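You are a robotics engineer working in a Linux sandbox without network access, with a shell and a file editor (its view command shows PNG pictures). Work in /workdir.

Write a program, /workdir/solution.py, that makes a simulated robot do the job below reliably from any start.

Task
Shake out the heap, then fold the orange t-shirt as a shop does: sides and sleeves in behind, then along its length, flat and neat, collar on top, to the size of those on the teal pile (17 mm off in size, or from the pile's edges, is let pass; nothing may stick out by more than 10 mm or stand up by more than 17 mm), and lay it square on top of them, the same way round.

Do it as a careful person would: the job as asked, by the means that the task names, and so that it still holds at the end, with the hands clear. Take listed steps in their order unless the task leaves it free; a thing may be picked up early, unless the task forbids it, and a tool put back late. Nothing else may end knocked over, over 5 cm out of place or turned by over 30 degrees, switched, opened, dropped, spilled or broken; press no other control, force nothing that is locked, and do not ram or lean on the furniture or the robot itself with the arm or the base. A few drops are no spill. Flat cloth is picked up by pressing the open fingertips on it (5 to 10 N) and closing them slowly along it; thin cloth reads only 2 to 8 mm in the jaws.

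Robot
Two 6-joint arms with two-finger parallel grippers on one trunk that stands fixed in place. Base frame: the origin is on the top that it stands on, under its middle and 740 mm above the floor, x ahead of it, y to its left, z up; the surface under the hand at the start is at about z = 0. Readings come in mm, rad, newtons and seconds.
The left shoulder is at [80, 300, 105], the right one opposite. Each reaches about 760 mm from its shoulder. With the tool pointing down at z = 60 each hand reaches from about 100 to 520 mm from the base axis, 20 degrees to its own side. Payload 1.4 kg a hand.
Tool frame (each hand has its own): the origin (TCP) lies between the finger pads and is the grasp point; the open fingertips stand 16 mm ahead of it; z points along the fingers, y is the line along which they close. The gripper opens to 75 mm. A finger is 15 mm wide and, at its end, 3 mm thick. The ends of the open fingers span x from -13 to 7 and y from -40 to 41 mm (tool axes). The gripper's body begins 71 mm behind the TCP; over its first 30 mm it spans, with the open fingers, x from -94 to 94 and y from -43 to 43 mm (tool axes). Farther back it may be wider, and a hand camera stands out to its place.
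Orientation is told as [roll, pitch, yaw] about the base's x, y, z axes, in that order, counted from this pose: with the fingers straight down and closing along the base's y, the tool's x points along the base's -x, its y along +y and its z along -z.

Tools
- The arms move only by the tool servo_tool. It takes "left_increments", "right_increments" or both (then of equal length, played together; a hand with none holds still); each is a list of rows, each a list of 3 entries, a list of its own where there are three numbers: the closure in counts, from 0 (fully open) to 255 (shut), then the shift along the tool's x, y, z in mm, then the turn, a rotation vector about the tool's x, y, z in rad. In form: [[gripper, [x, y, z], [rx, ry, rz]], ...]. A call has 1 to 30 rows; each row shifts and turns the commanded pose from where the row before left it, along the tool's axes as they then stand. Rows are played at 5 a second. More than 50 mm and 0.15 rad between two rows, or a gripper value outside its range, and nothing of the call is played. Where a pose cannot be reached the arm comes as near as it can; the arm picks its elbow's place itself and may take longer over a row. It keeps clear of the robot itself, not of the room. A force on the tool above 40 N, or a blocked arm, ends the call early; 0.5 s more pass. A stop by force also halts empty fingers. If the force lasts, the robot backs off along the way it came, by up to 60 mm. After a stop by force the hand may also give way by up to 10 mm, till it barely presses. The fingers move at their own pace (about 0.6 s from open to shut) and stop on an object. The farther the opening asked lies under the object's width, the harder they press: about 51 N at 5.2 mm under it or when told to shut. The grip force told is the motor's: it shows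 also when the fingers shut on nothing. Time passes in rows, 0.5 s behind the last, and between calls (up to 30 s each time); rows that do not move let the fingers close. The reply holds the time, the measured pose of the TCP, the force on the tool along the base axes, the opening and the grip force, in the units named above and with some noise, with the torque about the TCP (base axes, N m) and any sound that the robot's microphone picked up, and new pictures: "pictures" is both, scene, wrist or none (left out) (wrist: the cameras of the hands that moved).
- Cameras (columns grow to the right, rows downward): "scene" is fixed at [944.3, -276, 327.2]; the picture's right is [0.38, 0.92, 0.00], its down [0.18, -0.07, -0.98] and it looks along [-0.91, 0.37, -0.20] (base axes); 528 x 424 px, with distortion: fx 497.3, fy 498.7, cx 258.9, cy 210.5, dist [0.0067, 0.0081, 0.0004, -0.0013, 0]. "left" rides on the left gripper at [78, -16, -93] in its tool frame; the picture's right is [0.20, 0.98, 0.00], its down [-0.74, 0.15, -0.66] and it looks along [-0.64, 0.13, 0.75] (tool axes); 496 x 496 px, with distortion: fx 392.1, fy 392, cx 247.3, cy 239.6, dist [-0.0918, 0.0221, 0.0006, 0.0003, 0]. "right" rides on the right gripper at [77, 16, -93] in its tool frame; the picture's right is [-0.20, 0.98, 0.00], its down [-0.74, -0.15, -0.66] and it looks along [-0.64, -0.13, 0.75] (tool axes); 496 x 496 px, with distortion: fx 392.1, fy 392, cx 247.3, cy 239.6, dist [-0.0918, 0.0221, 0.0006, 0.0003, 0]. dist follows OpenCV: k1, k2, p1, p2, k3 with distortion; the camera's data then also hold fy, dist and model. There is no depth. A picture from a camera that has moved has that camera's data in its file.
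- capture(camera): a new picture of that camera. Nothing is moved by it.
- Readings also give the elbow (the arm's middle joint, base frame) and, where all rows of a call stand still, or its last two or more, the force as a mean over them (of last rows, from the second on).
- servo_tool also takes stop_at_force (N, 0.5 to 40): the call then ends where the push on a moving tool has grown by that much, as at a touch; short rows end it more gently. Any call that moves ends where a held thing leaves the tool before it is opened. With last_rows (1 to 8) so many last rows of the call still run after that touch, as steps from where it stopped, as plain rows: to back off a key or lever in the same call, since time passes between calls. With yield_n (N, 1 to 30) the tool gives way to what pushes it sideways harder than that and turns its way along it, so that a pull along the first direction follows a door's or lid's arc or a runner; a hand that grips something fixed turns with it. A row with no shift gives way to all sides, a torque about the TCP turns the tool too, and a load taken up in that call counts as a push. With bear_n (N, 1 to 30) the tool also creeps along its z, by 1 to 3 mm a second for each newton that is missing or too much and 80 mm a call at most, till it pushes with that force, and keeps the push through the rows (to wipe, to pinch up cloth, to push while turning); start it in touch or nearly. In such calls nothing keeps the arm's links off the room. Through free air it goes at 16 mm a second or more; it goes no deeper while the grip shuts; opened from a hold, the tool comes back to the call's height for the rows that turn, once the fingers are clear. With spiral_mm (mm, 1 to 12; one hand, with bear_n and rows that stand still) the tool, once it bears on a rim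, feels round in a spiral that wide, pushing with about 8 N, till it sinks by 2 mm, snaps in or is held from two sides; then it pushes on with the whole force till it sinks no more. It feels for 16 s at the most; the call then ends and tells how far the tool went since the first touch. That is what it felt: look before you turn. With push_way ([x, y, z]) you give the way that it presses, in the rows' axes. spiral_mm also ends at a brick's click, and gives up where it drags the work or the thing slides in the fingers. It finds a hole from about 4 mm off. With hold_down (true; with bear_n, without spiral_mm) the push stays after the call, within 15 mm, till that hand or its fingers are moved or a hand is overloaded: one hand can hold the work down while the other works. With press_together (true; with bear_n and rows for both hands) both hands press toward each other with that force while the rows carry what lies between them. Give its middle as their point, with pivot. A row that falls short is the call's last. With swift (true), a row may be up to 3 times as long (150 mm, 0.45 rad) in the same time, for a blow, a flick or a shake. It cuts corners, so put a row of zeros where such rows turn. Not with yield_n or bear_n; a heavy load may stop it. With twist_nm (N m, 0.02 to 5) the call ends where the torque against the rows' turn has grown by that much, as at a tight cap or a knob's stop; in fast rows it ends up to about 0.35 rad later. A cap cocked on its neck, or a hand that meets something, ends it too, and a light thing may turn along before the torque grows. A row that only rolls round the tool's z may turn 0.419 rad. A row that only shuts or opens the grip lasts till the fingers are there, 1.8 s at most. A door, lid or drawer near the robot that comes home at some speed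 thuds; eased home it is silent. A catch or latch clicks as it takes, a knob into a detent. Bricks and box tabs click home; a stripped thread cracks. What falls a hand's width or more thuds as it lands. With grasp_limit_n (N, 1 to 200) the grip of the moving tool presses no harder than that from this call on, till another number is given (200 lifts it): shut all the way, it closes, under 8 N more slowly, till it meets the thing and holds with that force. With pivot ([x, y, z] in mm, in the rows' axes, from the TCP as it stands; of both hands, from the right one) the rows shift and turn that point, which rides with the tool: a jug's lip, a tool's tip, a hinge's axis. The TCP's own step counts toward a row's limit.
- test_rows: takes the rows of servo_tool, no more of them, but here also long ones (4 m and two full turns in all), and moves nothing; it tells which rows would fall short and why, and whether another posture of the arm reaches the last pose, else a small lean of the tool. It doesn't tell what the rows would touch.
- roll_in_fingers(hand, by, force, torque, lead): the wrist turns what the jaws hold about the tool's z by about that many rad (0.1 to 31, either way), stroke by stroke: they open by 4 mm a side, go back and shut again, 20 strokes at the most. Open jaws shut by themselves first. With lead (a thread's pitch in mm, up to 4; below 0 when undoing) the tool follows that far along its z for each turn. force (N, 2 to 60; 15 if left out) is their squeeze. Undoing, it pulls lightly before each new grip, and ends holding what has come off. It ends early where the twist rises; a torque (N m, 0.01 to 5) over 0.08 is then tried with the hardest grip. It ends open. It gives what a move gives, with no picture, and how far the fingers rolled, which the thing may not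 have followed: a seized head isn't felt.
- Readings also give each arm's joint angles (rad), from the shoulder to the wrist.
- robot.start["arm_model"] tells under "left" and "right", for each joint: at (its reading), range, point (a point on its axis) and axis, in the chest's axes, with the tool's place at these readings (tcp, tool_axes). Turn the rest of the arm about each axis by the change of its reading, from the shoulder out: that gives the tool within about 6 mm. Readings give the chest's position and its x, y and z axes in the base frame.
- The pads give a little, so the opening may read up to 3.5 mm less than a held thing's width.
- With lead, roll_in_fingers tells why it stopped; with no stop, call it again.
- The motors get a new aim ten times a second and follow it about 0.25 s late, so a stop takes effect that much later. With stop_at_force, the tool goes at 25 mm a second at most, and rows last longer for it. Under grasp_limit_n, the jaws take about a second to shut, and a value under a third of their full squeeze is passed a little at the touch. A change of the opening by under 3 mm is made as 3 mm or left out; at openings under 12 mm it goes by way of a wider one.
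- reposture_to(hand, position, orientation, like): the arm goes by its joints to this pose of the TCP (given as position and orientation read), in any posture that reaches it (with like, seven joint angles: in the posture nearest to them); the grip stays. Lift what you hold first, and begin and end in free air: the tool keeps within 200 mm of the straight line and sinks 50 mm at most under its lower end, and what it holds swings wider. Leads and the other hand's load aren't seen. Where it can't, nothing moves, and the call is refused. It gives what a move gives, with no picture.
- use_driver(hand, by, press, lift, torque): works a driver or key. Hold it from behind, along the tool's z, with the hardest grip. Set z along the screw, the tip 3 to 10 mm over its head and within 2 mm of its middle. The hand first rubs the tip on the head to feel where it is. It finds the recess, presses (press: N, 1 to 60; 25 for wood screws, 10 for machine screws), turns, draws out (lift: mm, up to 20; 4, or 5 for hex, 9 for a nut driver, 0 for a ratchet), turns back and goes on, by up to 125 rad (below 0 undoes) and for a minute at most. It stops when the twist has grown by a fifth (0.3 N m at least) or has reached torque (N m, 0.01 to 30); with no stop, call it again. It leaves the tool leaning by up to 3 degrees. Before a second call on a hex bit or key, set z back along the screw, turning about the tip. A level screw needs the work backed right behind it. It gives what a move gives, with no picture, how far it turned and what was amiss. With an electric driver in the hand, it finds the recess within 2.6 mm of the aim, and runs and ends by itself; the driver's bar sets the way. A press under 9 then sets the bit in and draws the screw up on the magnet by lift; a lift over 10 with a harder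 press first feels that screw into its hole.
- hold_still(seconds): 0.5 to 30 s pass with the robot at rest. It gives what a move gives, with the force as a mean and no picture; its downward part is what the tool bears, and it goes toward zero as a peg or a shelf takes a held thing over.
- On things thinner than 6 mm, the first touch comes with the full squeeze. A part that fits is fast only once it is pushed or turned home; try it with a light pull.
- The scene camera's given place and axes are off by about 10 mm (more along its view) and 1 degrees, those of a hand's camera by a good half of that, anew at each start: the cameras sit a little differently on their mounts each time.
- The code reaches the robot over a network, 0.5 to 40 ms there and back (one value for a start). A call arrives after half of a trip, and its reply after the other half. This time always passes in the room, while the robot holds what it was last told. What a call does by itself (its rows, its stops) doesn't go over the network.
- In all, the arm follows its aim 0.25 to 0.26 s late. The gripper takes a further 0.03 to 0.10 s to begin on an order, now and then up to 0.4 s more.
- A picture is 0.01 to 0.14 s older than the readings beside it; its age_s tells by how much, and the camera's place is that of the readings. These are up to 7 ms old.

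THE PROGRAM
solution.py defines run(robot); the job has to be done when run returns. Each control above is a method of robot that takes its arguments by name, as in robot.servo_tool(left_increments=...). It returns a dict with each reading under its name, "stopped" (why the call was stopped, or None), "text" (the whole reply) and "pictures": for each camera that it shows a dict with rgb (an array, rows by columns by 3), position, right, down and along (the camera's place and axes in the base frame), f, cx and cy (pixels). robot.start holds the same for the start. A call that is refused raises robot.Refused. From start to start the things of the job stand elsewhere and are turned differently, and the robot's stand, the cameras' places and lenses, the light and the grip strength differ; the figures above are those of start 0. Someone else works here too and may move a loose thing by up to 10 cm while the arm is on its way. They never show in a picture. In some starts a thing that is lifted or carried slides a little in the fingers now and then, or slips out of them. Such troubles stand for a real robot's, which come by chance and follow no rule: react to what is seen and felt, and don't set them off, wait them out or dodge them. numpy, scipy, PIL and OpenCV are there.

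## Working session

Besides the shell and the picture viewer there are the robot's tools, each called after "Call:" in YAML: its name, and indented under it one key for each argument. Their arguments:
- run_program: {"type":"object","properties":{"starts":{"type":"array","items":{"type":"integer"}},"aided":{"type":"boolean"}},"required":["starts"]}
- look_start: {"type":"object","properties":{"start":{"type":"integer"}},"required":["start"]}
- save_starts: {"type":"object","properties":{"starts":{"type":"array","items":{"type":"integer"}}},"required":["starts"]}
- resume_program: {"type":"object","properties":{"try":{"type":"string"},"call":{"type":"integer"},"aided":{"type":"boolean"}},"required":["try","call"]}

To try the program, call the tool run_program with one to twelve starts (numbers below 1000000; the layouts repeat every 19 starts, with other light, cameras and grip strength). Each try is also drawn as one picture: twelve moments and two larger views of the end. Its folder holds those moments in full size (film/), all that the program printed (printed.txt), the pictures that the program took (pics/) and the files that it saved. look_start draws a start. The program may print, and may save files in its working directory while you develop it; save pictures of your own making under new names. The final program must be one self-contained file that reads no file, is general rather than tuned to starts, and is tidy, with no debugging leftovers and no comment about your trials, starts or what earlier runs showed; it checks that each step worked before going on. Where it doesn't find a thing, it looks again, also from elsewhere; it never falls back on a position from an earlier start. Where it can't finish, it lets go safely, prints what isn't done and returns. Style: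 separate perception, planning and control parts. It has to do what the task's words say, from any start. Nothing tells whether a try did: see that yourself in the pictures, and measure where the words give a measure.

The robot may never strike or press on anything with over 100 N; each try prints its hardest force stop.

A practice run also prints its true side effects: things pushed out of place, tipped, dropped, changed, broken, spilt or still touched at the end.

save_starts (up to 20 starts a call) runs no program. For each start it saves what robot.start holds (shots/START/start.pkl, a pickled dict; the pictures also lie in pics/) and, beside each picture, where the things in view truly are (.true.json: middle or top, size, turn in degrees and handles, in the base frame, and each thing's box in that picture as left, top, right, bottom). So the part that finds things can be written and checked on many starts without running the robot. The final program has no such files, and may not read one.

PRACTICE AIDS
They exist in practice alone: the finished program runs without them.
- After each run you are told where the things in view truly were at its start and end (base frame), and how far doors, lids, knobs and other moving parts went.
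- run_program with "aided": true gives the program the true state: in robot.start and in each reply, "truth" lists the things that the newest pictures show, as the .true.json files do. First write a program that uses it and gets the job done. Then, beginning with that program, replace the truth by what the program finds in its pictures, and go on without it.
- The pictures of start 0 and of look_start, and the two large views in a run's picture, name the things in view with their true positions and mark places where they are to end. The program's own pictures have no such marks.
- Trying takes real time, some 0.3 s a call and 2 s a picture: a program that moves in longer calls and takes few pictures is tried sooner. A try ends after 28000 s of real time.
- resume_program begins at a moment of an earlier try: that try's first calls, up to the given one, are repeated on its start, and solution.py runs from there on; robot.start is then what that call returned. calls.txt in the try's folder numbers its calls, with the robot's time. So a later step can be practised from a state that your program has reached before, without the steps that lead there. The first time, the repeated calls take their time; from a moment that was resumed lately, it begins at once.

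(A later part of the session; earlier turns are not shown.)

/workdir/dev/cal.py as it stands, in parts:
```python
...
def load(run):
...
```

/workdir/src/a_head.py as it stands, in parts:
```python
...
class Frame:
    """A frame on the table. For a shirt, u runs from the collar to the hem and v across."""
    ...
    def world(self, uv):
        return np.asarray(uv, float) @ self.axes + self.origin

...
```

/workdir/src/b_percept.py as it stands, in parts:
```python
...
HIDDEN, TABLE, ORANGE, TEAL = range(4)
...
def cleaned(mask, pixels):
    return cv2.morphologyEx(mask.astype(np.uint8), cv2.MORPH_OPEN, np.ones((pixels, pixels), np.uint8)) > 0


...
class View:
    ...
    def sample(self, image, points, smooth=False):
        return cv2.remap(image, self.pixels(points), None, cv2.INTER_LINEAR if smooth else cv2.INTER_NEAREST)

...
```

```bash
cd /workdir; cat src/b_percept.py
```

```text
# ---------------------------------------------------------------- perception

# Half of the garment's pattern in its own frame, from the hem's corner to the back of the neck.
PATTERN = np.array([[434.5, 166.5], [168, 166.5], [186, 204], [97, 261], [84, 252],
                    [33, 162], [-5, 67.5], [-16.5, 54.5], [-5.5, 33]])
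FOLDED_HALF = np.vstack([[[434.5, 87], [3, 87]], PATTERN[-3:]])
CLOTH_Z, PILE_TOP = 3.0, 42.0
SEEN_TIPS = np.array([[3.5, -40.5, 18.0], [3.5, 40.5, 18.0]])    # the open tips' corners, tool axes
HIDDEN, TABLE, ORANGE, TEAL = range(4)


def shirt_outline(folded=()):
    """The shirt's outline with these of its sides (1 toward +v, -1 toward -v) folded in."""
    plus, minus = (FOLDED_HALF if side in folded else PATTERN for side in (1, -1))
    return np.vstack([plus, [[0, 0]], minus[::-1] * [1, -1]])


OUTLINE = shirt_outline()


def grown(mask, pixels):
    return cv2.dilate(mask.astype(np.uint8), np.ones((2 * pixels + 1,) * 2, np.uint8)) > 0


def cleaned(mask, pixels):
    return cv2.morphologyEx(mask.astype(np.uint8), cv2.MORPH_OPEN, np.ones((pixels, pixels), np.uint8)) > 0


def largest_patch(mask):
    """The largest patch of a mask, its holes filled."""
    contours, _ = cv2.findContours(np.uint8(cleaned(mask, 3)), cv2.RETR_EXTERNAL, cv2.CHAIN_APPROX_NONE)
    patch = np.zeros(mask.shape, np.uint8)
    if contours:
        cv2.drawContours(patch, [max(contours, key=cv2.contourArea)], -1, 1, -1)
    return patch > 0


def classify(rgb):
    """Label each pixel by its colour; the robot's dark parts hide what lies behind them."""
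    image = cv2.GaussianBlur(rgb.astype(np.float32), (0, 0), 0.8)
    red, green, blue = np.moveaxis(image, 2, 0)
    total = image.sum(2) + 15
    orange = cleaned(((red - blue) / total > 0.24) & (red > 55), 3)
    teal = cleaned((np.minimum(green, blue + 6) - red) / total > 0.12, 3)
    dark = cleaned((image.max(2) < 75) & ~orange & ~teal, 5)
    labels = np.full(red.shape, TABLE, np.uint8)
    labels[dark] = HIDDEN
    labels[teal] = TEAL
    labels[orange] = ORANGE
    return labels


class View:
    """One picture, and the way between its pixels and the room."""

    def __init__(self, picture, arm=None, q=None):
        self.rgb, self.arm = picture["rgb"], arm
        self.lens = np.array([[picture["f"], 0, picture["cx"]], [0, picture["fy"], picture["cy"]], [0, 0, 1]])
        self.distortion = np.array(picture["dist"], float)
        axes = np.c_[picture["right"], picture["down"], picture["along"]]
        self.given = np.array(picture["position"], float), Rotation.from_matrix(axes).as_matrix()
        self.posture = arm.posture(q) if arm else None
        self.labels = classify(self.rgb)

    def on_mount(self, errors):
        place, axes = self.given
        return place + axes @ errors[6:9], axes @ turn(errors[9:12])

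    def camera(self, errors=None):
        """The camera's place and axes, with the arm's errors taken out."""
        if self.arm is None:
            return self.given
        errors = self.arm.errors if errors is None else errors
        rotation, shift = self.arm.correction(self.posture, errors)
        place, axes = self.on_mount(errors)
        return rotation @ place + shift, rotation @ axes

    def rays(self, pixels):
        flat = cv2.undistortPoints(np.float64(pixels).reshape(-1, 1, 2), self.lens, self.distortion)
        return np.c_[flat.reshape(-1, 2), np.ones(len(pixels))]

    def ground(self, pixels, z):
        place, axes = self.camera()
        rays = self.rays(pixels) @ axes.T
        return place[:2] + rays[:, :2] * (z - place[2]) / np.minimum(rays[:, 2:], -0.02)

    def pixels(self, points):
        """Where points of the room show; those out of the lens's field fall far outside."""
        place, axes = self.camera()
        local = (points - place) @ axes
        flat = local[..., :2] / np.maximum(local[..., 2:], 1.0)
        square = np.minimum((flat * flat).sum(-1, keepdims=True), 1.5)
        flat = flat * (1 + self.distortion[0] * square + self.distortion[1] * square * square)
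        flat[local[..., 2] < 1] = -9
        return np.float32(np.clip(flat, -9, 9) * self.lens[[0, 1], [0, 1]] + self.lens[:2, 2])

    def sample(self, image, points, smooth=False):
        return cv2.remap(image, self.pixels(points), None, cv2.INTER_LINEAR if smooth else cv2.INTER_NEAREST)

    def hide_links(self, joints, radius=60.0):
        """Blank what a chain of links may cover, but for cloth that plainly shows there."""
        place, axes = self.camera()
        points = np.vstack([np.linspace(a, b, 12) for a, b in zip(joints, joints[1:])])
        cover = np.zeros_like(self.labels)
        for pixel, depth in zip(self.pixels(points), (points - place) @ axes[:, 2]):
            if depth > 40:
                cv2.circle(cover, (int(pixel[0]), int(pixel[1])), int(self.lens[0, 0] * radius / depth), 1, -1)
        self.labels[(cover > 0) & (self.labels == TABLE)] = HIDDEN

    def outline(self, label, step=4, beside=(TABLE,)):
        """Pixels on the edge of a thing, where only the given things lie beside it."""
        unsure = grown(~np.isin(self.labels, (label, *beside)), 6)
        unsure[:3] = unsure[-3:] = unsure[:, :3] = unsure[:, -3:] = True
        contours, _ = cv2.findContours(np.uint8(self.labels == label), cv2.RETR_EXTERNAL, cv2.CHAIN_APPROX_NONE)
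        pixels = np.vstack([np.zeros((0, 2), int)] + [c[::step, 0] for c in contours if cv2.contourArea(c) > 600])
        return pixels[~unsure[pixels[:, 1], pixels[:, 0]]]


def find_fingers(views):
    """The open gripper's mask in a hand's pictures: it is dark in all of them. Also its two tips."""
    bright = np.percentile([cv2.GaussianBlur(v.rgb, (0, 0), 1).max(2) for v in views], 85, axis=0)
    count, parts, stats, _ = cv2.connectedComponentsWithStats(np.uint8(bright < 0.6 * np.median(bright[:130])))
    low = stats[:, cv2.CC_STAT_TOP] + stats[:, cv2.CC_STAT_HEIGHT] > 0.85 * len(bright)
    mask = np.isin(parts, [k for k in range(1, count) if low[k] and stats[k, cv2.CC_STAT_AREA] > 3000])
    tips = []
    for first, last in ((60, 250), (280, 440)):
        rows, columns = np.nonzero(mask[:, first:last])
        if len(rows) == 0:
            return mask, None
        tips.append([first + columns[rows <= rows.min() + 3].mean(), rows.min()])
    return mask, np.array(tips)


class TopView:
    """The table seen from above, put together from several views for a plane at height z."""

    def __init__(self, views, frame, u_range, v_range, z, cell=2.0):
        self.frame, self.cell = frame, cell
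        self.u, self.v = np.arange(*u_range, cell), np.arange(*v_range, cell)
        self.uv = np.stack(np.meshgrid(self.u, self.v, indexing="ij"), -1)
        points = np.dstack([frame.world(self.uv), np.full(self.uv.shape[:2], z)])
        votes = np.zeros((4, *self.uv.shape[:2]))
        colour = np.zeros(points.shape)
        for view in views:
            labels = view.sample(view.labels, points)
            ray = points - view.camera()[0]
            weight = (labels != HIDDEN) * (ray[..., 2] ** 2 / (ray * ray).sum(2)) ** 8
            colour += weight[..., None] * view.sample(view.rgb, points, smooth=True)
            for label in (TABLE, ORANGE, TEAL):
                votes[label] += weight * (labels == label)
        self.labels = votes.argmax(0)
        self.rgb = np.uint8(colour / np.maximum(votes.sum(0), 1e-30)[..., None])

    def blob(self, label):
        return largest_patch(self.labels == label)


def footprint(views, frame, label, heights, reach=(200, 180), cell=1.5):
    """The points of the frame that a thing covers: at one of these heights, no view sees past it there."""
    uv = np.stack(np.meshgrid(*(np.arange(-half, half, cell) for half in reach), indexing="ij"), -1)
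    covered = np.zeros(uv.shape[:2], bool)
    for z in heights:
        points = np.dstack([frame.world(uv), np.full(covered.shape, z)])
        labels = np.array([view.sample(view.labels, points) for view in views])
        covered |= (labels == label).any(0) & ((labels == label) | (labels == HIDDEN)).all(0)
    return uv[largest_patch(covered)]


def height_map(views, frame, heights, reach=(125, 105), cell=1.5):
    """Points on the orange cloth's top, as (u, v, z): at each, the height at which the views' grain agrees best."""
    def blurred(image, pixels):
        return cv2.GaussianBlur(image, (0, 0), pixels)

    uv = np.stack(np.meshgrid(*(np.arange(-half, half, cell) for half in reach), indexing="ij"), -1)
    masks, grains, scores = [np.float32(view.labels == ORANGE) for view in views], [], []
    for view, mask in zip(views, masks):
        shade = np.log(view.rgb[..., :2].sum(2, dtype=np.float32) + 10) * mask
        fine, coarse = (blurred(shade, pixels) / (blurred(mask, pixels) + 1e-6) for pixels in (0.9, 5))
        grains.append(fine - coarse)
    for z in heights:
        points = np.dstack([frame.world(uv), np.full(uv.shape[:2], z)])
        samples = [(view.sample(grain, points, smooth=True), view.sample(mask, points))
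                   for view, grain, mask in zip(views, grains, masks)]
        score, weight = 0.0, 0.3
        for (first, in_first), (second, in_second) in itertools.combinations(samples, 2):
            both, joint, one, two = (blurred(in_first * in_second * image, 7 / cell)
                                     for image in (1, first * second, first * first, second * second))
            score, weight = score + both * joint / np.sqrt(one * two + 1e-12), weight + both
        scores.append(score / weight)
    sure = cleaned(np.max(scores, 0) > 0.35, 5)
    return np.dstack([uv, cv2.medianBlur(np.float32(heights[np.argmax(scores, 0)]), 5)])[sure]


def peaks(points, lowest, apart):
    """The highest of the points, each so far from those before it, down to this height."""
    found = []
    while len(points) and points[:, 2].max() > lowest:
        found.append(points[points[:, 2].argmax()])
        points = points[np.linalg.norm(points[:, :2] - found[-1][:2], axis=1) > apart]
    return np.reshape(found, (-1, 3))


def whole_table(views, z):
    return TopView(views, Frame(np.zeros(2), 0.0), (-50, 900), (-850, 850), z, cell=5.0)


def match_outline(top, outline, angles):
    """The frame in which an outline best covers the orange; the share of the orange that agrees, and of the outline."""
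    blob = top.blob(ORANGE)
    if blob.sum() * top.cell ** 2 < 10000:
        return None, 0.0, 0.0
    score = np.float32(blob) - np.float32((top.labels != HIDDEN) & ~blob)
    half = int(330 / top.cell)
    score = np.pad(score, half)
    middle, best = (outline.min(0) + outline.max(0)) / 2, (-np.inf, None, 0)
    for angle in angles:
        shape, turned = np.zeros((2 * half + 1,) * 2, np.float32), Frame(np.zeros(2), angle)
        corners = turned.world(outline - middle) / top.cell + half
        cv2.fillPoly(shape, [np.int32(np.round(corners[:, ::-1]))], 1.0)
        _, value, _, (column, row) = cv2.minMaxLoc(cv2.matchTemplate(score, shape, cv2.TM_CCORR))
        if value > best[0]:
            best = value, Frame(top.frame.world(top.uv[row, column]) - turned.world(middle), angle), shape.sum()
    return best[1], best[0] / blob.sum(), best[0] / best[2]


def slopes(function, values, indices=None):
    """Jacobian by small steps."""
    base = function(values)
    result = np.zeros((len(base), len(values)))
    for k in range(len(values)) if indices is None else indices:
        result[:, k] = (function(values + 1e-5 * (np.arange(len(values)) == k)) - base) / 1e-5
    return base, result


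def calibrate(arms, views, tips, shirt):
    """Fit both arms' errors and the shirt's frame so that all views show the flat shirt's pattern.

    The fingertips in the pictures tie each camera to its hand, and the hands are true at their
    start pose. In each view the joints may stand a little off, by their play.
    Returns the shirt's frame and the median misfit in mm.
    """
    edges = [(hand, view, view.outline(ORANGE)) for hand in HANDS for view in views if view.arm is arms[hand]]
    edges = [(hand, view, view.rays(pixels)) for hand, view, pixels in edges if len(pixels) > 10]
    size, plays = len(Arm.SPREAD), slice(2 * len(Arm.SPREAD), -3)
    span = {hand: slice(k * size, (k + 1) * size) for k, hand in enumerate(HANDS)}
    spread = np.r_[Arm.SPREAD, Arm.SPREAD, np.zeros(6 * len(edges)), 100, 100, 1]
    state = usual = np.r_[Arm.USUAL, Arm.USUAL, np.zeros(6 * len(edges)), shirt.origin, shirt.angle]
    misfit = [np.array([np.inf])]
    for round_ in range(14 if edges else 0):
        play = state[plays].reshape(-1, 6)
        spread[plays] = np.repeat(np.sqrt(Arm.PLAY ** 2 + 0.5 * (play ** 2).mean(1)), 6)
        normal, gradient = np.diag(spread ** -2.0), (state - usual) / spread ** 2
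        shirt, misfit = Frame(state[-3:-1], state[-1]), []

        def add(hand, residual, by_errors, weight=1.0, by_shirt=0.0, view_number=None):
            jacobian = np.zeros((len(residual), len(state)))
            jacobian[:, span[hand]], jacobian[:, -3:] = by_errors, by_shirt
            if view_number is not None:
                jacobian[:, plays][:, 6 * view_number:][:, :6] = by_errors[:, :6]
            normal[:] += (jacobian.T * weight) @ jacobian
            gradient[:] += jacobian.T @ (weight * residual)

        for number, (hand, view, rays) in enumerate(edges):
            errors = state[span[hand]] + np.r_[play[number], np.zeros(size - 6)]
            place, axes = view.camera(errors)

            def twist(other_errors):
                moved, turned = view.camera(other_errors)
                return np.r_[(turned @ axes.T)[[2, 0, 1], [1, 2, 0]], moved]

            rays = rays @ axes.T
            depth = (CLOTH_Z - place[2]) / np.minimum(rays[:, 2], -0.05)
            reach = rays * depth[:, None]
            uv = shirt.local(reach + place)
            residual, outward, distance = nearest_edge(uv, OUTLINE)
            across = outward @ shirt.axes
            pull = np.c_[across, -(across * rays[:, :2]).sum(1) / np.minimum(rays[:, 2], -0.05)]
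            noise = np.hypot(0.7, depth / view.lens[0, 0] * np.linalg.norm(pull, axis=1))
            weight = min(1, 25 / len(rays)) / (noise ** 2 + (distance / max(1.5, 20 * 0.6 ** round_)) ** 2)
            add(hand, residual, np.c_[cross(reach, pull), pull] @ slopes(twist, errors)[1], weight,
                np.c_[-across, outward[:, 0] * uv[:, 1] - outward[:, 1] * uv[:, 0]], number)
            misfit.append(distance)
        for hand, arm in arms.items():
            view = next(v for v in views if v.arm is arm)
            tcp, tool, _, _ = arm.chain(view.posture[0])

            def tip_misfit(errors):
                place, axes = view.on_mount(errors)
                local = (SEEN_TIPS @ tool.T + tcp - place) @ axes
                return (local / local[:, 2:] - view.rays(tips[hand]))[:, :2].ravel() * view.lens[0, 0] / 2

            def start_misfit(errors):
                rotation, shift = arm.correction(arm.posture(arm.home), errors)
                return (rotation @ arm.tcp + shift - arm.tcp) / 2

            add(hand, *slopes(start_misfit, state[span[hand]]))
            if tips[hand] is not None:
                add(hand, *slopes(tip_misfit, state[span[hand]], range(6, 12)))
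        state = state - np.linalg.solve(normal, gradient)
    for hand in HANDS:
        arms[hand].errors = state[span[hand]]
    return Frame(state[-3:-1], state[-1]), float(np.median(np.concatenate(misfit)))


def find_part(views, frame, anchor, radius, search, swing, z=CLOTH_Z, cell=2.0):
    """The frame in which the pattern round the anchor fits what shows near there, and the share that agrees."""
    around = Frame(frame.world(anchor), frame.angle)
    half, wide = int(radius / cell), int(search / cell)
    span = (-(half + wide) * cell, (half + wide + 0.5) * cell)
    top = TopView(views, around, span, span, z, cell)
    seen = np.float32(top.labels == ORANGE) - np.float32(np.isin(top.labels, (TABLE, TEAL)))
    offsets = top.uv[wide:-wide, wide:-wide]
    away = np.linalg.norm(top.uv[half:-half, half:-half], axis=2) / search
    best = -np.inf, frame, 0.0
    for angle in np.linspace(-swing, swing, 2 * int(swing / 0.04) + 1):
        corners = Frame(np.zeros(2), angle).world(OUTLINE - anchor) / cell + half
        inside = np.zeros(offsets.shape[:2], np.uint8)
        cv2.fillPoly(inside, [np.int32(np.round(corners[:, ::-1] * 16))], 1, shift=4)
        depth = cell * (cv2.distanceTransform(inside, cv2.DIST_L2, 3) + cv2.distanceTransform(1 - inside, cv2.DIST_L2, 3))
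        shape = np.float32((2.0 * inside - 1) * np.exp(-depth / 12) * (np.linalg.norm(offsets, axis=2) < radius))
        agree = cv2.matchTemplate(seen, shape, cv2.TM_CCORR)
        known = cv2.matchTemplate(np.abs(seen), np.abs(shape), cv2.TM_CCORR)
        score = (agree / np.abs(shape).sum() - 4 * (known - agree) / np.abs(shape).sum()
                 - 0.04 * away ** 2 - 0.02 * (angle / swing) ** 2)
        row, column = np.unravel_index(score.argmax(), score.shape)
        if score[row, column] > best[0]:
            turned = Frame(np.zeros(2), frame.angle + angle)
            place = around.world(top.uv[row + half, column + half]) - turned.world(anchor)
            best = score[row, column], Frame(place, turned.angle), agree[row, column] / np.abs(shape).sum()
    return best[1:]


def edge_points(views, z, label=ORANGE):
    """Where a thing's outline lies in the room, if it is at height z."""
    outlines = [(view, view.outline(label, 3)) for view in views]
    return np.vstack([np.zeros((0, 2))] + [view.ground(pixels, z) for view, pixels in outlines if len(pixels)])


def refit(views, frame, folded=()):
    """Fit the shirt's frame closely to its outline; the folded sides, which lie less exactly, count little."""
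    points, outline = edge_points(views, CLOTH_Z), shirt_outline(folded)
    for scale in (20, 12, 8, 5, 3, 2, 2):
        uv = frame.local(points)
        residual, outward, distance = nearest_edge(uv, outline)
        loose = (np.abs(uv[:, 1]) > 58) & np.isin(np.sign(uv[:, 1]), folded)
        weight = np.where(loose, 0.03 / (1 + (distance / 15) ** 2) ** 2, 1 / (1 + (distance / scale) ** 2) ** 2)
        slope = np.c_[outward, outward[:, 1] * uv[:, 0] - outward[:, 0] * uv[:, 1]]
        step = np.linalg.solve((slope.T * weight) @ slope + np.diag([1, 1, 1e4]), slope.T @ (weight * residual))
        frame = frame.at(step[:2], step[2])
    return frame


def cloth_points(views, frame, z):
    """The points about a frame that the orange cloth covers, if its edges are at height z."""
    top = TopView(views, frame, (-300, 520), (-300, 300), z)
    return frame.world(top.uv[top.blob(ORANGE)])


def side_edges(points, frame, stations):
    """How far the points reach toward -v and +v at each of these values of u."""
    uv = frame.local(points)
    cuts = [uv[np.abs(uv[:, 0] - u) < 5, 1] for u in stations]
    return np.array([[cut.min(), cut.max()] if len(cut) else [0.0, 0.0] for cut in cuts])


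def fit_piece(points, angle):
    """The rectangle, at about this angle, whose sides follow those of the points and whose ends bound them."""
    frame = Frame(points.mean(0), angle)
    for _ in range(3):
        first, last = np.percentile(frame.local(points)[:, 0], [0.1, 99.5])
        stations = first + (last - first) * np.linspace(0.14, 0.88, 15)
        edges = side_edges(points, frame, stations)
        slope, offset = np.polyfit(stations - (first + last) / 2, edges.mean(1), 1)
        frame = frame.at([(first + last) / 2, offset], np.arctan(slope))
    return Piece(frame, last - first, float(np.median(edges[:, 1] - edges[:, 0])))


def rough_pile(views):
    """Where the teal pile about lies, with its long axis; which end has the collars is left open."""
    top = whole_table(views, PILE_TOP - 10)
    points = np.float32(top.uv[top.blob(TEAL)])
    if len(points) * top.cell ** 2 < 10000:
        return None
    centre, size, degrees = cv2.minAreaRect(points)
    return Frame(np.array(centre), np.radians(degrees + 90 * (size[1] > size[0])))


def fit_pile(views, frame):
    """The pile's top shirt, from views over its corners. Its collar end is hollow between the neck's points."""
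    points = frame.world(footprint(views, frame, TEAL, np.arange(PILE_TOP - 14, PILE_TOP, 4)))
    if len(points) < 5000:
        return None
    pile = min((fit_piece(points, frame.angle + angle) for angle in (0, np.pi / 2)), key=lambda piece: piece.width)
    uv = pile.frame.local(points)
    middle, flanks = uv[np.abs(uv[:, 1]) < 20, 0], uv[np.abs(np.abs(uv[:, 1]) - 52) < 12, 0]
    collar_ahead = flanks.max() - middle.max() > middle.min() - flanks.min()
    return replace(pile, frame=Frame(pile.frame.origin, wrap(pile.frame.angle + np.pi * collar_ahead)))
```

```bash
cd /workdir; cat src/c_control.py; cat src/x_dev.py
```

```text
# ---------------------------------------------------------------- control

def other_hand(hand):
    return HANDS[hand == HANDS[0]]


def closure(opening):
    return int(np.clip(round(255 * (1 - opening / FULL_OPEN)), 0, 255))


class Driver:
    """Moves the arms along paths given in true coordinates, and keeps what they report.

    A path is a list of (joint readings, opening in mm), one for each row.
    """
    ROW_MM, ROW_RAD = 48.0, 0.145

    def __init__(self, robot):
        self.robot, self.reply = robot, robot.start
        chest = np.array(self.reply["chest position"])
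        self.arms = {hand: Arm(self.reply["arm_model"][hand], chest) for hand in HANDS}
        self.postures, self.aim, self.told = Postures(self.arms), {}, {}
        self.opening, self.adrift = dict.fromkeys(HANDS, FULL_OPEN), set()
        for hand in HANDS:
            self.take_up(hand)

    def joints(self, hand):
        return np.array(self.reply[hand + "_joint angles"])[Arm.JOINTS]

    def pose(self, hand):
        return self.arms[hand].true_pose(self.joints(hand))

    def aimed(self, hand):
        return self.arms[hand].true_pose(self.aim[hand])

    def width(self, hand):
        return self.reply[hand + "_gripper_width"]

    def take_up(self, hand):
        """Count the next rows from where the hand stands."""
        self.aim[hand] = self.joints(hand)
        self.told[hand] = self.arms[hand].chain(self.aim[hand])[:2]

    def anchor(self, hand):
        """After a call that was cut short, the arm's aim is only roughly known. In free air, give it anew."""
        self.take_up(hand)
        (tcp, tool), like = self.told[hand], np.insert(self.aim[hand], 2, 0.0)
        try:
            self.reply = self.robot.reposture_to(hand=hand, position=tcp.tolist(), like=like.tolist(),
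                                                 orientation=Rotation.from_matrix(tool @ TOOL_DOWN).as_euler("xyz").tolist())
            self.adrift.remove(hand)
        except self.robot.Refused:
            pass

    def rows_between(self, hand, first, second, pace=1.0):
        (p0, r0), (p1, r1) = (self.arms[hand].chain(q)[:2] for q in (first, second))
        return max(np.linalg.norm(p1 - p0) / self.ROW_MM, np.linalg.norm(turn_between(r0, r1)) / self.ROW_RAD) / pace

    def play(self, paths, pictures="none", swift=False, **options):
        """Play the hands' paths together. Returns whether they were played to the end as asked."""
        count = max(len(path) for path in paths.values())
        paths = {hand: path + path[-1:] * (count - len(path)) for hand, path in paths.items()}
        last, steps = {hand: self.aim[hand] for hand in paths}, []
        for k in range(count):
            for parts in itertools.count(1):
                cuts = {hand: np.linspace(last[hand], path[k][0], parts + 1) for hand, path in paths.items()}
                if all(self.rows_between(hand, *pair, 3 if swift else 1) <= 1
                       for hand, cut in cuts.items() for pair in zip(cut, cut[1:])):
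                    break
            steps += [{hand: (cuts[hand][part + 1], path[k][1]) for hand, path in paths.items()} for part in range(parts)]
            last = {hand: path[k][0] for hand, path in paths.items()}
        if swift:
            options["swift"] = True
        for first in range(0, len(steps), 30):
            rows = {hand + "_increments": [self.row(hand, *step[hand]) for step in steps[first:first + 30]]
                    for hand in paths}
            self.reply = self.robot.servo_tool(pictures=pictures if first + 30 >= len(steps) else "none",
                                               **rows, **options)
            if self.reply["stopped"] or "hand out of reach" in self.reply["text"]:
                self.postures.body_gap += 6 * ("meet the robot's body" in self.reply["text"] and self.postures.body_gap < 30)
                self.adrift.update(paths)
                for hand in paths:
                    self.take_up(hand)
                return False
        return True

    def row(self, hand, q, opening):
        (p0, r0), (p1, r1) = self.told[hand], self.arms[hand].chain(q)[:2]
        self.told[hand], self.aim[hand], self.opening[hand] = (p1, r1), q, opening
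        return [closure(opening), (r0.T @ (p1 - p0)).tolist(), (r0.T @ turn_between(r0, r1)).tolist()]

    def travel(self, ends, openings=None, lowest=75.0):
        """Take empty hands through free air to these readings: together, or else one after the other."""
        return (self.fly(ends, openings, lowest)
                or any(all([self.fly({hand: end}, openings, lowest) for hand, end in ends.items()]) for _ in range(2)))

    def fly(self, ends, openings, lowest):
        for hand in self.adrift & set(ends):
            self.anchor(hand)
        routes, _ = self.postures.transit(ends, self.aim, lowest)
        count = len(next(iter(routes.values())))
        paths, last = {hand: [] for hand in ends}, dict(self.aim)
        for k in range(count):
            rows = int(max(self.rows_between(hand, last[hand], routes[hand][k], 2) for hand in ends)) + 1
            for hand in ends:
                opening = (openings or self.opening)[hand]
                paths[hand] += [(q, opening) for q in np.linspace(last[hand], routes[hand][k], rows + 1)[1:]]
                last[hand] = routes[hand][k]
        return self.play({hand: path + path[-1:] for hand, path in paths.items()}, swift=True)

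    def follow(self, courses, pictures="none", **options):
        """Take the hands along lists of goals."""
        paths, miss, _ = self.postures.follow(courses, self.aim)
        return self.play(paths, pictures, **options) and miss < 8

    def straight(self, hand, tip, rows, opening=None):
        """Goals along a straight line, with the tool as it stands."""
        start, tool = self.aimed(hand)
        wishes = [(TOOL_Y, tool[:, 1], 100), (TOOL_Z, tool[:, 2], 30)]
        return [Goal(place, wishes, self.opening[hand] if opening is None else opening)
                for place in np.linspace(start, tip, rows + 1)[1:]]

    def still(self, hand, rows=1, opening=None):
        return [(self.aim[hand], self.opening[hand] if opening is None else opening)] * rows


class Eyes:
    """Aims the hand cameras and takes views."""
    WRISTS = (1.44, 1.2, 1.9), (1.44, 1.94, -1.9)               # rolled either way, the camera looks down
    ASLANT = (1.44, 0.85, 1.9), (1.2, 1.2, 1.9), (1.44, 1.55, 1.9)
    FREE_RAY = np.array([0.0, -0.25, 1.0])                      # the middle of what the fingers leave free
    HEIGHT = 410.0

    def __init__(self, driver):
        self.driver, self.mount, self.fingers = driver, {}, {}
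        for hand in HANDS:
            place, axes = View(driver.reply["pictures"][hand]).given
            tcp, tool = driver.told[hand]
            self.mount[hand] = tool.T @ (place - tcp) - TIP, tool.T @ axes

    def posture_for(self, hand, target, wrist):
        """Joint readings, with the wrist's as given, from which the hand's camera looks down on the target."""
        arm, (place, axes) = self.driver.arms[hand], self.mount[hand]

        def misfit(q):
            tip, tool = arm.true_pose(np.r_[q, wrist])
            eye, ray = tip + tool @ place, tool @ axes @ self.FREE_RAY
            hit = eye[:2] - ray[:2] * eye[2] / min(ray[2], -0.2)
            return np.r_[hit - target, 2 * (eye[2] - self.HEIGHT), 3000 * (q[1] - np.clip(q[1], -0.42, 0.45))]

        q = np.array([bearing(target - arm.foot) * arm.axes[0, 2] - 0.35 * np.sign(wrist[2]), -0.2, 1.5])
        for _ in range(12):
            residual, jacobian = slopes(misfit, q)
            q = q - np.clip(np.linalg.lstsq(jacobian, residual, rcond=None)[0], -0.25, 0.25)
        return self.driver.postures.cleared(hand, np.r_[q, wrist])

    def park(self, *hands):
        away = [hand for hand in hands if np.abs(self.driver.aim[hand] - Arm.PARK).max() > 0.05]
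        if away:
            self.driver.travel({hand: Arm.PARK for hand in away}, dict.fromkeys(away, FULL_OPEN))

    def look_from(self, postures):
        """Move the given hands to these joint readings and, once they are at rest, take their cameras' views."""
        driver = self.driver
        driver.travel(postures, dict.fromkeys(postures, FULL_OPEN))
        driver.play({hand: driver.still(hand, 1, FULL_OPEN) for hand in postures}, "wrist")
        return [self.view(hand) for hand in postures]

    def view(self, hand):
        driver = self.driver
        view = View(driver.reply["pictures"][hand], driver.arms[hand], driver.joints(hand))
        if hand in self.fingers:
            view.labels[self.fingers[hand]] = HIDDEN
        for other in HANDS:
            tcp, _, points, _ = driver.arms[other].chain(driver.joints(other))
            foot = lifted(points[0], 0)
            view.hide_links([foot, *points[1:3]] if other == hand else [foot, *points[1:], tcp])
        return view

    def look_at(self, hand, target, wrist=WRISTS[0]):
        self.park(other_hand(hand))
        return self.look_from({hand: self.posture_for(hand, np.asarray(target), wrist)})[0]

    def handiest(self, point):
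        return min(HANDS, key=lambda hand: abs(np.linalg.norm(point - self.driver.arms[hand].foot) - 390))

    def look_over(self, points):
        """Views of these points, each by the hand that sees it best; the hand that is out begins."""
        order = sorted(HANDS, key=lambda hand: -np.abs(self.driver.aim[hand] - Arm.PARK).max())
        return [self.look_at(hand, point) for hand in order for point in points if self.handiest(point) == hand]

    def fill_in(self, views, outline):
        """These views, and others of what they leave hidden of an outline on the table."""
        points = np.linspace(outline, np.roll(outline, 1, 0), 12).reshape(1, -1, 2)
        points = np.dstack([points, np.full(points.shape[:2], CLOTH_Z)])
        for wrist in (self.WRISTS[1], self.ASLANT[0]):
            hidden = points[np.all([view.sample(view.labels, points) == HIDDEN for view in views], 0), :2]
            if len(hidden):
                target = np.median(hidden, 0)
                views = views + [self.look_at(self.handiest(target), target, wrist)]
        return views

    def look_round(self, middle):
        """Views of a folded shirt from three sides, and one from over its far end."""
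        hand = self.handiest(middle)
        away = unit(middle - self.driver.arms[hand].foot)
        return ([self.look_at(hand, middle + 15 * away, wrist) for wrist in self.ASLANT]
                + [self.look_at(hand, middle + 120 * away)])

    def sweep(self):
        """Views of all the table within reach."""
        def swung(angle):
            return np.r_[angle, -0.2, 1.45, self.WRISTS[0]]

        self.park(*HANDS)
        views = [view for angle in (-0.9, -0.35, 0.1) for view in self.look_from(dict.fromkeys(HANDS, swung(angle)))]
        for hand in HANDS:
            self.driver.travel({other_hand(hand): swung(-0.6)})
            views += self.look_from({hand: swung(0.6)})
        return views

    def study(self, hand, points):
        """Views of these points from many postures, high and low, from which the arm's errors show."""
        arm, views = self.driver.arms[hand], []
        reach = np.linalg.norm(points - arm.foot, axis=1)
        for wrist in self.WRISTS:
            views += [self.look_at(hand, points[k], wrist) for k in np.argsort(reach * -wrist[2]) if 230 < reach[k] < 700]
        for k in {np.abs(reach - distance).argmin() for distance in (230, 400, 520)}:
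            out = unit(points[k] - arm.foot)
            tip = arm.foot + out * np.clip(reach[k] - 40, 220, 500)
            goal = Goal(lifted(tip, 130), [(TOOL_Y, cross(UP, lifted(out, 0)), 50), (TOOL_Z, unit(lifted(0.42 * out, -1)), 50)])
            q, miss, _ = self.driver.postures.solve({hand: goal}, {hand: arm.seed(tip, 0.0)}, stay=1.0)
            if miss < 2 and reach[k] < 640:
                self.park(other_hand(hand))
                views += self.look_from(q)
        return views

    def learn_fingers(self, views):
        """Blank each hand's own fingers in its views from now on. Returns where their tips show."""
        tips = {}
        for hand in HANDS:
            own = [view for view in views if view.arm is self.driver.arms[hand]]
            mask, tips[hand] = find_fingers(own)
            self.fingers[hand] = grown(mask, 3)
            for view in own:
                view.labels[self.fingers[hand]] = HIDDEN
        return tips


# ================================================================ DEV OVERLAY
import pickle, time, os, sys, re, traceback
np.set_printoptions(precision=1, suppress=True, linewidth=200)
T0 = time.time()
LOG = open('log.txt', 'w')
START = int(re.findall(r'start(\d+)', os.getcwd())[-1]) if 'start' in os.getcwd() else -1
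NCALL, PICS, JOB = [0], set(), [None]
def say(*a):
    print(*a, file=LOG, flush=True)
def things(reply, name='orange'):
    t = reply.get('truth') or []
    t = t['things'] if isinstance(t, dict) else t
    return [x for x in t if name in x['name']]
def fmt(f):
    if isinstance(f, Piece): return fmt(f.frame) + ' %.0fx%.0f' % (f.length, f.width)
    return '(%.0f,%.0f,%.2f)' % (*f.origin, f.angle) if isinstance(f, Frame) else str(f)
def callers(n=5):
    f, out = sys._getframe(2), []
    while f and len(out) < n:
        if f.f_code.co_name not in ('wrapped', '<listcomp>', '<lambda>', 'play', 'fly', '<genexpr>'): out.append(f.f_code.co_name)
        f = f.f_back
    return out
_play = Driver.play
def play(self, paths, pictures='none', *a, **k):
    who = callers()
    if pictures == 'none' and who[0] not in ('travel','look_from') and PICS & set(who[:4]): pictures = 'both'
    ok = _play(self, paths, pictures, *a, **k)
    r = self.reply
    for h in paths:
        p, R = self.pose(h); c, _ = self.aimed(h)
        say(f"  [{NCALL[0]}] {'<'.join(who[:3]):28s} t={r['clock']:.1f} real={time.time()-T0:.0f} {h[0]} aim{c} off{p-c} z{np.round(R[:,2]*100).astype(int)} F{np.array(r[h+'_wrist_force'])} e={self.joints(h)[2]:.2f} w={r[h+'_gripper_width']}", '' if ok else 'FAIL %s %s' % (r['stopped'], [x for x in r['text'].split('\n') if 'reach' in x]))
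    teal = [np.array(x['centre'][:2]) for x in things(r, 'teal') if x['centre'][2] > 20]
    if teal:
        if 'teal' in LAST and np.linalg.norm(teal[0] - LAST['teal']) > 1.5: say('R   TEAL MOVED', NCALL[0], '<'.join(who[:3]), teal[0] - LAST['teal'])
        LAST['teal'] = teal[0]
    if not ok: say('R FAIL', NCALL[0], '<'.join(who[:3]), r['stopped'], [x for x in r['text'].split('\n') if 'reach' in x])
    return ok
Driver.play = play
class Counted:
    def __init__(s, r): s.r = r; s.start = r.start; s.Refused = r.Refused
    def __getattr__(s, n):
        def f(*a, **k):
            NCALL[0] += 1
            return getattr(s.r, n)(*a, **k)
        return f
def tell(frame, tag):
    for x in things(JOB[0].driver.reply):
        say('R  ', tag, 'own', np.c_[frame.local(np.array(x['own_corners'])), np.array(x['own_corners'])[:, 2]].round().astype(int).tolist(), 'corners', frame.local(np.array(x['corners'])).round().astype(int).tolist(), 'neck', frame.local(x['neck']).round(), 'top', x['top_z'], 'open', x['lies_open'])
def draw(views, frame, name, z=8, ur=(-60, 500), vr=(-300, 300), us=(0, 217, 434)):
    t = TopView(views, frame, ur, vr, z, 1.0); im = t.rgb.copy()
    for v in (-94.5, 94.5): im[::6, int(v - vr[0])] = (0, 0, 255)
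    for u in us: im[int(u - ur[0]), ::6] = (0, 0, 255)
    cv2.imwrite(name + '.png', im[..., ::-1])
def draw_piece(views, frame, name, z): draw(views, frame, name, z, (-180, 180), (-170, 170), (-114.5, 114.5))
def after(owner, name, fn):
    old = owner[name] if isinstance(owner, dict) else getattr(owner, name)
    def wrapped(*a, **k):
        r = old(*a, **k); fn(r, *a, **k); return r
    owner.__setitem__(name, wrapped) if isinstance(owner, dict) else setattr(owner, name, wrapped)
G = globals(); LAST = {}
def W(): return [JOB[0].driver.width(h) for h in HANDS]
def keep(name, views):
    pickle.dump([(v.rgb, v.labels, v.lens, v.distortion, v.camera()) for v in views], open(name + '.pkl', 'wb'))
def _shirt(r, job):
    say('R shirt', NCALL[0], fmt(job.shirt), job.folded, [tuple(e) for e in side_edges(cloth_points(r, job.shirt, 6), job.shirt, (20, 60, 120, 200, 280, 350, 420)).astype(int).tolist()] if job.folded else '')
    draw(r, job.shirt, 'v%03d_shirt' % NCALL[0], 5); tell(job.shirt, 'shirt')
def _packet(r, job):
    say('R packet', NCALL[0], fmt(job.packet)); draw_piece(LAST['pts'], job.packet.frame, 'v%03d_packet' % NCALL[0], 15); tell(job.packet.frame, 'packet')
def _pile(r, views, frame):
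    say('R pile', NCALL[0], fmt(r), [(r.frame.local(x['centre']).round().tolist(), round(float(np.degrees(wrap(np.radians(x['yaw'] - 90) - r.frame.angle))), 1)) for x in things(JOB[0].driver.reply, 'teal')] if r else '')
    if r: draw_piece(views, r.frame, 'v_pile', 36); keep('pile', views)
def extent(p, name):
    rows = [p[np.abs(p[:, 0] - u) < 4, 1] for u in (-85, -60, -30, 0, 40, 85)]; cols = [p[np.abs(p[:, 1] - v) < 4, 0] for v in (-70, 0, 70)]
    c, s, a = cv2.minAreaRect(np.float32(p)); a = (a + 45) % 90 - 45
    say('R', name, 'box u', p[:, 0].min(), p[:, 0].max(), 'v', p[:, 1].min(), p[:, 1].max(), 'rect', np.round(c), np.round(sorted(s)), round(a, 1), 'sides', [(int(r.min()), int(r.max())) for r in rows if len(r)], 'ends', [(int(r.min()), int(r.max())) for r in cols if len(r)])
def _foot(r, views, frame, label, *a):
    if label == ORANGE and len(r):
        extent(r, 'FINAL'); draw_piece(views, frame, 'v%03d_final' % NCALL[0], 60); tell(frame, 'final'); keep('final', views)
_footprint0 = footprint
after(Job, 'find_shirt', _shirt); after(Job, 'find_packet', _packet); after(G, 'fit_pile', _pile); after(G, 'footprint', _foot)
def _height(r, views, frame, zs):
    col = np.zeros((260, 230), np.uint8)
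    for u, v, z in r: col[int(u + 130):int(u + 132), int(v + 115):int(v + 117)] = np.clip((z - zs[0] - 3) / 45 * 255, 1, 255)
    im = cv2.applyColorMap(col, cv2.COLORMAP_TURBO); im[col == 0] = 0
    cv2.imwrite('h%03d.png' % NCALL[0], np.vstack([TopView(views, frame, (-130, 130), (-115, 115), zs[0] + 22, 1.0).rgb[..., ::-1], im])); keep('h%03d' % NCALL[0], views)
    say('R   height', NCALL[0], len(r), len(r) and np.percentile(r[:, 2], [5, 50, 95, 99.5, 100]), peaks(r, 0, 24)[:3].round().astype(int).tolist(), 'true', [x['top_z'] for x in things(JOB[0].driver.reply)])
after(G, 'height_map', _height)
after(G, 'cloth_points', lambda r, views, *a: LAST.update(pts=views))
after(Job, 'find_strip', lambda r, job: say('R strip', fmt(r)))
after(G, 'match_outline', lambda r, *a: say('   match', fmt(r[0]), round(r[1], 2), round(r[2], 2)))
after(G, 'find_part', lambda r, v, shirt, *a, **k: say('R   sleeve', shirt.local(r[0].world(a[0])) - a[0], round(r[0].angle - shirt.angle, 2), round(r[1], 2)))
after(G, 'calibrate', lambda r, *a: say('R calibrated', fmt(r[0]), round(r[1], 2)))
after(G, 'plan_slide', lambda r, p, piece, end, z: say('R slide', NCALL[0], fmt(piece.frame), '->', fmt(end), r and {h: (p.round().tolist(), round(l, 1)) for h, (p, l) in r.presses.items()}))
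after(Hands, 'pinch', lambda r, *a: say('R   pinch', NCALL[0], W())); after(Hands, 'nip', lambda r, *a: say('R   nip', NCALL[0], r, W()))
after(Hands, 'scoop', lambda r, h, c: say('R   scoop', NCALL[0], r, W(), JOB[0].toes))
after(Hands, 'prepare', lambda r, h, o, *a: say('R   plan', callers()[1:3], round(h.postures.search(o)[0]), h.flipped))
after(Driver, 'anchor', lambda r, d, h: say('R anchor', NCALL[0], h, d.adrift, d.pose(h)[0] - d.aimed(h)[0], d.reply['text'][-200:].replace('\n', '|')))
_survey = Job.survey
def survey(job):
    f = f'/workdir/cache/{START}.pkl'
    if not os.path.exists(f):
        _survey(job); pickle.dump((job.driver.robot.start, {h: job.driver.arms[h].errors for h in HANDS}, (job.shirt.origin, job.shirt.angle), job.eyes.fingers), open(f, 'wb')); return
    _, e, sh, job.eyes.fingers = pickle.load(open(f, 'rb'))
    for h in HANDS: job.driver.arms[h].errors = e[h]
    job.shirt = Frame(*sh); job.room = Room(job.driver.arms, job.shirt); job.eyes.park(*HANDS)
    exec(open('/workdir/dev/layouts.py').read().split('if __name__')[0], LAST); p = LAST['L'][START % 19][1]
    job.find_pile(Frame(np.array(p['centre'][:2]), np.radians(p['yaw'] - 90)))
Job.survey = survey
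def state(job): return dict(start=job.driver.robot.start, errors={h: job.driver.arms[h].errors for h in HANDS}, fingers=job.eyes.fingers, shirt=(job.shirt.origin, job.shirt.angle), folded=list(job.folded), table=job.room.table, toes=job.toes, **{k: v and (v.frame.origin, v.frame.angle, v.length, v.width) for k, v in (('pile', job.pile), ('packet', job.packet))})
HOOKS, RESUME, STOP = {}, None, 99
def run(robot):
    r, first = Counted(robot), 0
    if robot.start['clock'] > 0:
        s = pickle.load(open(f'/workdir/runs/{RESUME[0]}/state{RESUME[1]}.pkl', 'rb')); first = RESUME[1]; r.start = s['start']
    job = JOB[0] = Job(r); d = job.driver
    if first:
        d.reply = robot.start; job.eyes.fingers = s['fingers']; job.shirt = Frame(*s['shirt']); job.folded = s['folded']; job.toes = s['toes']
        for h in HANDS: d.arms[h].errors = s['errors'][h]; d.take_up(h); d.opening[h] = d.width(h)
        job.pile, job.packet = (v and Piece(Frame(v[0], v[1]), v[2], v[3]) for v in (s['pile'], s['packet']))
        job.room = Room(d.arms, job.shirt); job.room.table = s['table']; job.room.set_pile(job.pile); d.postures.obstacles = pile_as_balls(job.pile)
    HOOKS.get('init', lambda j: 0)(job)
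    for k, (name, step) in list(enumerate(job.steps()))[first:STOP]:
        if k: pickle.dump(state(job), open(f'state{k}.pkl', 'wb'))
        say('R == step', k, name, 'at call', NCALL[0], 't', round(d.reply['clock']), 'real', round(time.time() - T0))
        try:
            step(); HOOKS.get(k, lambda j: 0)(job)
        except Exception as e:
            say('R TROUBLE', repr(e), '' if isinstance(e, Trouble) else traceback.format_exc()); print('TROUBLE', repr(e)); job.hands.put_down(); return
def laid_look(job):
    views = job.eyes.look_round(job.pile.frame.origin)
    uv = _footprint0(views, job.pile.frame, ORANGE, np.arange(PILE_TOP + 6, PILE_TOP + 30, 4))
    if len(uv): extent(uv, 'LAID'); draw_piece(views, job.pile.frame, 'v%03d_laid' % NCALL[0], 60); tell(job.pile.frame, 'laid'); keep('laid', views)
```

```bash
cd /workdir; cp -r src src_bak_ctx11; cat dev/fin.py; cat dev/r.sh; cat dev/w.py; ls runs | tail -30; ls runs/049_start22 | head -50; dev/r.sh 049_start22 | tail -30
```

```text
import sys,glob,re,numpy as np
# edges relative to the true top box (229 x 189): + = beyond the pile's edge
for d in [d for a in sys.argv[1:] for d in sorted(glob.glob(f'/workdir/runs/{a}*'))]:
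    L=open(d+'/log.txt').read().replace('np.float64','')
    pl=re.findall(r'R pile \d+ \S+ \S+ \[\(\[(\S+), (\S+)\], (\S+)\)',L); pc=[float(x) for x in pl[-1]] if pl else [0,0,0]
    sc=re.findall(r'R   scoop \d+ \w+ (\[.*?\]) (.*)',L); toes=[round(float(x),1) for x in re.findall(r'\((\S+?)\)',sc[-1][1])] if sc else None
    pk=re.findall(r'R packet \d+ \S+ (\S+)',L)
    out=[]
    for tag in('LAID','FINAL'):
        for m in re.findall(r'R '+tag+r' box u (\S+) (\S+) v (\S+) (\S+) rect \[.*?\] \[.*?\] (\S+) ',L):
            u0,u1,v0,v1,a=map(float,m); e=np.array([-(u0-pc[0])-114.5,u1-pc[0]-114.5,-(v0-pc[1])-94.5,v1-pc[1]-94.5])
            out.append('%s [%3.0f %3.0f %3.0f %3.0f] c(%3.0f %3.0f) a%4.1f'%(tag[0],*e,(e[1]-e[0])/2,(e[3]-e[2])/2,-a))
    tops=re.findall(r'(?:laid|final) own .* top (\S+)',L); h=re.findall(r'R   height \d+ \d+ \[.*?(\S+)\s*\]',L)
    print(d.split('/')[-1][4:].replace('start',''),pk[-1:] ,toes,' '.join(s[0] for s in sc),'|',' | '.join(out),'top',tops,h, re.findall('TROUBLE (.*)',L))
#!/bin/bash
# usage: dev/r.sh RUN [pattern to drop]
for d in /workdir/runs/$1_start*; do echo "=== $d"; grep ^R $d/log.txt | grep -vE "== step|${2:-zzzz}" | sed 's/np.float64//g; s/^R //' | cut -c1-260; done; date
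import sys,glob
from PIL import Image,ImageDraw
# per run: last packet, laid, final
runs=[d for a in sys.argv[1:] for d in sorted(glob.glob(f'/workdir/runs/{a}*'))]
w,h=210,232; n=3; W=Image.new('RGB',(n*(3*w+10),h*((len(runs)+n-1)//n)))
for r,d in enumerate(runs):
    for k,p in enumerate(('packet','laid','final')):
        f=sorted(glob.glob(d+f'/v*_{p}.png'))[-1:]
        if f:
            im=Image.open(f[0]).convert('RGB').crop((45,40,295,320)).resize((w,h),Image.LANCZOS)
            ImageDraw.Draw(im).text((3,3),d.split('start')[-1]+' '+p,fill=(255,255,0)); W.paste(im,((r%n)*(3*w+10)+k*w,r//n*h))
W.save('/workdir/tmp.png')
042_start49
043_start49
044_start55
045_start55
046_start22
046_start23
046_start31
046_start35
046_start37
046_start43
046_start48
046_start49
046_start52
046_start54
046_start55
046_start56
047_start23
048_start23
049_start1
049_start22
049_start23
049_start31
049_start35
049_start37
049_start43
049_start48
049_start49
049_start56
049_start7
049_start8
calls.txt
film
film.png
final.pkl
h208.pkl
h208.png
h222.pkl
h222.png
h236.pkl
h236.png
laid.pkl
log.txt
pics
pile.pkl
printed.txt
solution.py
state1.pkl
state2.pkl
state3.pkl
state4.pkl
state5.pkl
state6.pkl
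state7.pkl
v022_shirt.png
v041_shirt.png
v087_shirt.png
v099_shirt.png
v115_packet.png
v126_packet.png
v139_packet.png
v152_packet.png
v168_packet.png
v192_laid.png
v237_final.png
v_pile.png
=== /workdir/runs/049_start22_start*
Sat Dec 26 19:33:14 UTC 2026grep: /workdir/runs/049_start22_start*/log.txt: No such file or directory
```

```bash
cd /workdir; cat > dev/q20.py <<'E'
import sys,glob,pickle,re,numpy as np,cv2
src=''.join(open('/workdir/src/'+f).read() for f in 'a_head.py b_percept.py'.split())
exec(src)
class V(View):
    def __init__(s,t): s.rgb,s.labels,s.lens,s.distortion,s.cam=t
    def camera(s,e=None): return s.cam
def hm(views, frame, heights, reach=(125, 105), cell=1.5):
    def blurred(image, pixels):
        return cv2.GaussianBlur(image, (0, 0), pixels)
    uv = np.stack(np.meshgrid(*(np.arange(-half, half, cell) for half in reach), indexing="ij"), -1)
    masks, grains, scores = [np.float32(view.labels == ORANGE) for view in views], [], []
    for view, mask in zip(views, masks):
        shade = np.log(view.rgb[..., :2].sum(2, dtype=np.float32) + 10) * mask
        fine, coarse = (blurred(shade, pixels) / (blurred(mask, pixels) + 1e-6) for pixels in (0.9, 5))
        grains.append(fine - coarse)
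    for z in heights:
        points = np.dstack([frame.world(uv), np.full(uv.shape[:2], z)])
        samples = [(view.sample(grain, points, smooth=True), view.sample(mask, points)) for view, grain, mask in zip(views, grains, masks)]
        score, weight = 0.0, 0.3
        for (first, in_first), (second, in_second) in itertools.combinations(samples, 2):
            both, joint, one, two = (blurred(in_first * in_second * image, 7 / cell) for image in (1, first * second, first * first, second * second))
            score, weight = score + both * joint / np.sqrt(one * two + 1e-12), weight + both
        scores.append(score / weight)
    return uv,np.max(scores,0),np.float32(heights[np.argmax(scores, 0)])
out={}
for d in sorted(glob.glob('/workdir/runs/049_*')):
    s=pickle.load(open(d+'/state7.pkl','rb')); fr=Frame(*s['pile'][:2]); L=open(d+'/log.txt').read()
    tr=re.findall(r"R   height .* true \[(\S+)\]",L)
    for f,t in zip(sorted(glob.glob(d+'/h*.pkl')),tr):
        out[f]=hm([V(x) for x in pickle.load(open(f,'rb'))],fr,np.arange(42,98,1.5))+(float(t),)
pickle.dump(out,open('/workdir/dev/hm.pkl','wb'))
for f,(uv,sc,z,t) in out.items():
    r=[]
    sure=cleaned(sc>0.35,5); zz=cv2.medianBlur(z,5)
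    r.append(zz[sure].max())
    for n in(5,7,9,11):
        r.append(cv2.morphologyEx(np.where(sc>0.35,zz,0).astype(np.float32),cv2.MORPH_OPEN,np.ones((n,n),np.uint8)).max())
    print(f[14:],t,np.round(r,1),np.median(zz[sure]))
E
python3 dev/q20.py
```

```text
049_start1/h169.pkl 73.0 [75. 72. 72. 72. 72.] 64.5
049_start1/h180.pkl 72.0 [75. 72. 72. 72. 72.] 64.5
049_start1/h190.pkl 72.0 [75. 72. 72. 72. 72.] 64.5
049_start22/h208.pkl 76.0 [94.5 91.5 91.5 91.5 90. ] 66.0
049_start22/h222.pkl 75.0 [94.5 93.  91.5 91.5 76.5] 66.0
049_start22/h236.pkl 75.0 [97.5 94.5 90.  90.  73.5] 66.0
049_start23/h153.pkl 75.0 [78.  76.5 76.5 76.5 76.5] 64.5
049_start23/h165.pkl 74.0 [75. 75. 75. 75. 75.] 64.5
049_start23/h177.pkl 74.0 [75. 75. 75. 75. 75.] 64.5
049_start31/h161.pkl 76.0 [75. 75. 75. 75. 75.] 64.5
049_start31/h172.pkl 72.0 [72.  72.  72.  72.  70.5] 64.5
049_start35/h198.pkl 73.0 [76.5 76.5 76.5 75.  75. ] 66.0
049_start35/h212.pkl 73.0 [76.5 76.5 76.5 76.5 75. ] 67.5
049_start35/h225.pkl 73.0 [97.5 97.5 96.  73.5 73.5] 66.0
049_start37/h177.pkl 76.0 [91.5 91.5 76.5 76.5 76.5] 66.0
049_start37/h191.pkl 75.0 [75.  75.  75.  73.5 73.5] 66.0
049_start37/h205.pkl 76.0 [93.  82.5 76.5 76.5 76.5] 67.5
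049_start43/h160.pkl 78.0 [78.  78.  78.  76.5 76.5] 67.5
049_start43/h172.pkl 76.0 [76.5 76.5 76.5 75.  75. ] 66.0
049_start43/h184.pkl 75.0 [75.  75.  75.  73.5 73.5] 66.0
049_start48/h200.pkl 74.0 [76.5 76.5 76.5 76.5 75. ] 66.0
049_start48/h212.pkl 73.0 [75. 75. 75. 75. 75.] 66.0
049_start48/h224.pkl 73.0 [73.5 73.5 73.5 73.5 73.5] 67.5
049_start49/h178.pkl 74.0 [73.5 73.5 73.5 73.5 72. ] 61.5
049_start49/h188.pkl 73.0 [72.  72.  72.  70.5 70.5] 61.5
049_start56/h320.pkl 74.0 [87.  76.5 75.  75.  75. ] 67.5
049_start56/h334.pkl 73.0 [73.5 73.5 73.5 73.5 73.5] 67.5
049_start56/h348.pkl 73.0 [73.5 73.5 73.5 72.  72. ] 66.0
049_start7/h156.pkl 79.0 [78. 78. 78. 78. 78.] 67.5
049_start7/h168.pkl 77.0 [78.  78.  78.  78.  76.5] 69.0
049_start7/h180.pkl 78.0 [78. 78. 78. 78. 78.] 67.5
049_start8/h155.pkl 76.0 [97.5 97.5 93.  85.5 73.5] 64.5
049_start8/h167.pkl 75.0 [97.5 96.  88.5 72.  72. ] 64.5
049_start8/h178.pkl 74.0 [97.5 97.5 93.  72.  72. ] 64.5
```

```bash
cd /workdir; ls shots | head -3; ls shots/0 shots/0/pics; cat shots/0/pics/*scene*.true.json | python3 -m json.tool --compact | cut -c1-3000; cat runs/049_start22/printed.txt
```

```text
0
1
10
shots/0:
pics
start.pkl

shots/0/pics:
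000_left.json
000_left.png
000_left.true.json
000_right.json
000_right.png
000_right.true.json
000_scene.json
000_scene.png
000_scene.true.json
{"time_s":0.0,"things":[{"name":"orange t-shirt","centre":[287.0,12.0,2.0],"corners":[[547.0,129.0,2.0],[225.0,282.0,3.0],[124.0,-212.0,3.0],[481.0,-197.0,2.0]],"top_z":8.0,"own_corners":[[547.0,129.0,2.0],[481.0,-197.0,2.0],[124.0,-212.0,3.0],[225.0,282.0,3.0]],"lies_open":1.0,"neck":[88.0,53.0,2.0],"box":[103,289,462,429]},{"name":"folded teal t-shirt","centre":[335.0,462.0,31.0],"size":[189.0,229.0,21.0],"yaw":76.0,"tilt":0,"foot_top_z":[21.0,42.0],"box":[445,275,529,325]},{"name":"folded teal t-shirt","centre":[326.0,462.0,10.0],"size":[189.0,229.0,21.0],"yaw":74.0,"tilt":0,"foot_top_z":[-2.0,22.0],"box":[441,286,529,335]}]}
The shirt lies on the pile, 225 by 188 mm; its edges are at most 14 mm off the pile's.
```

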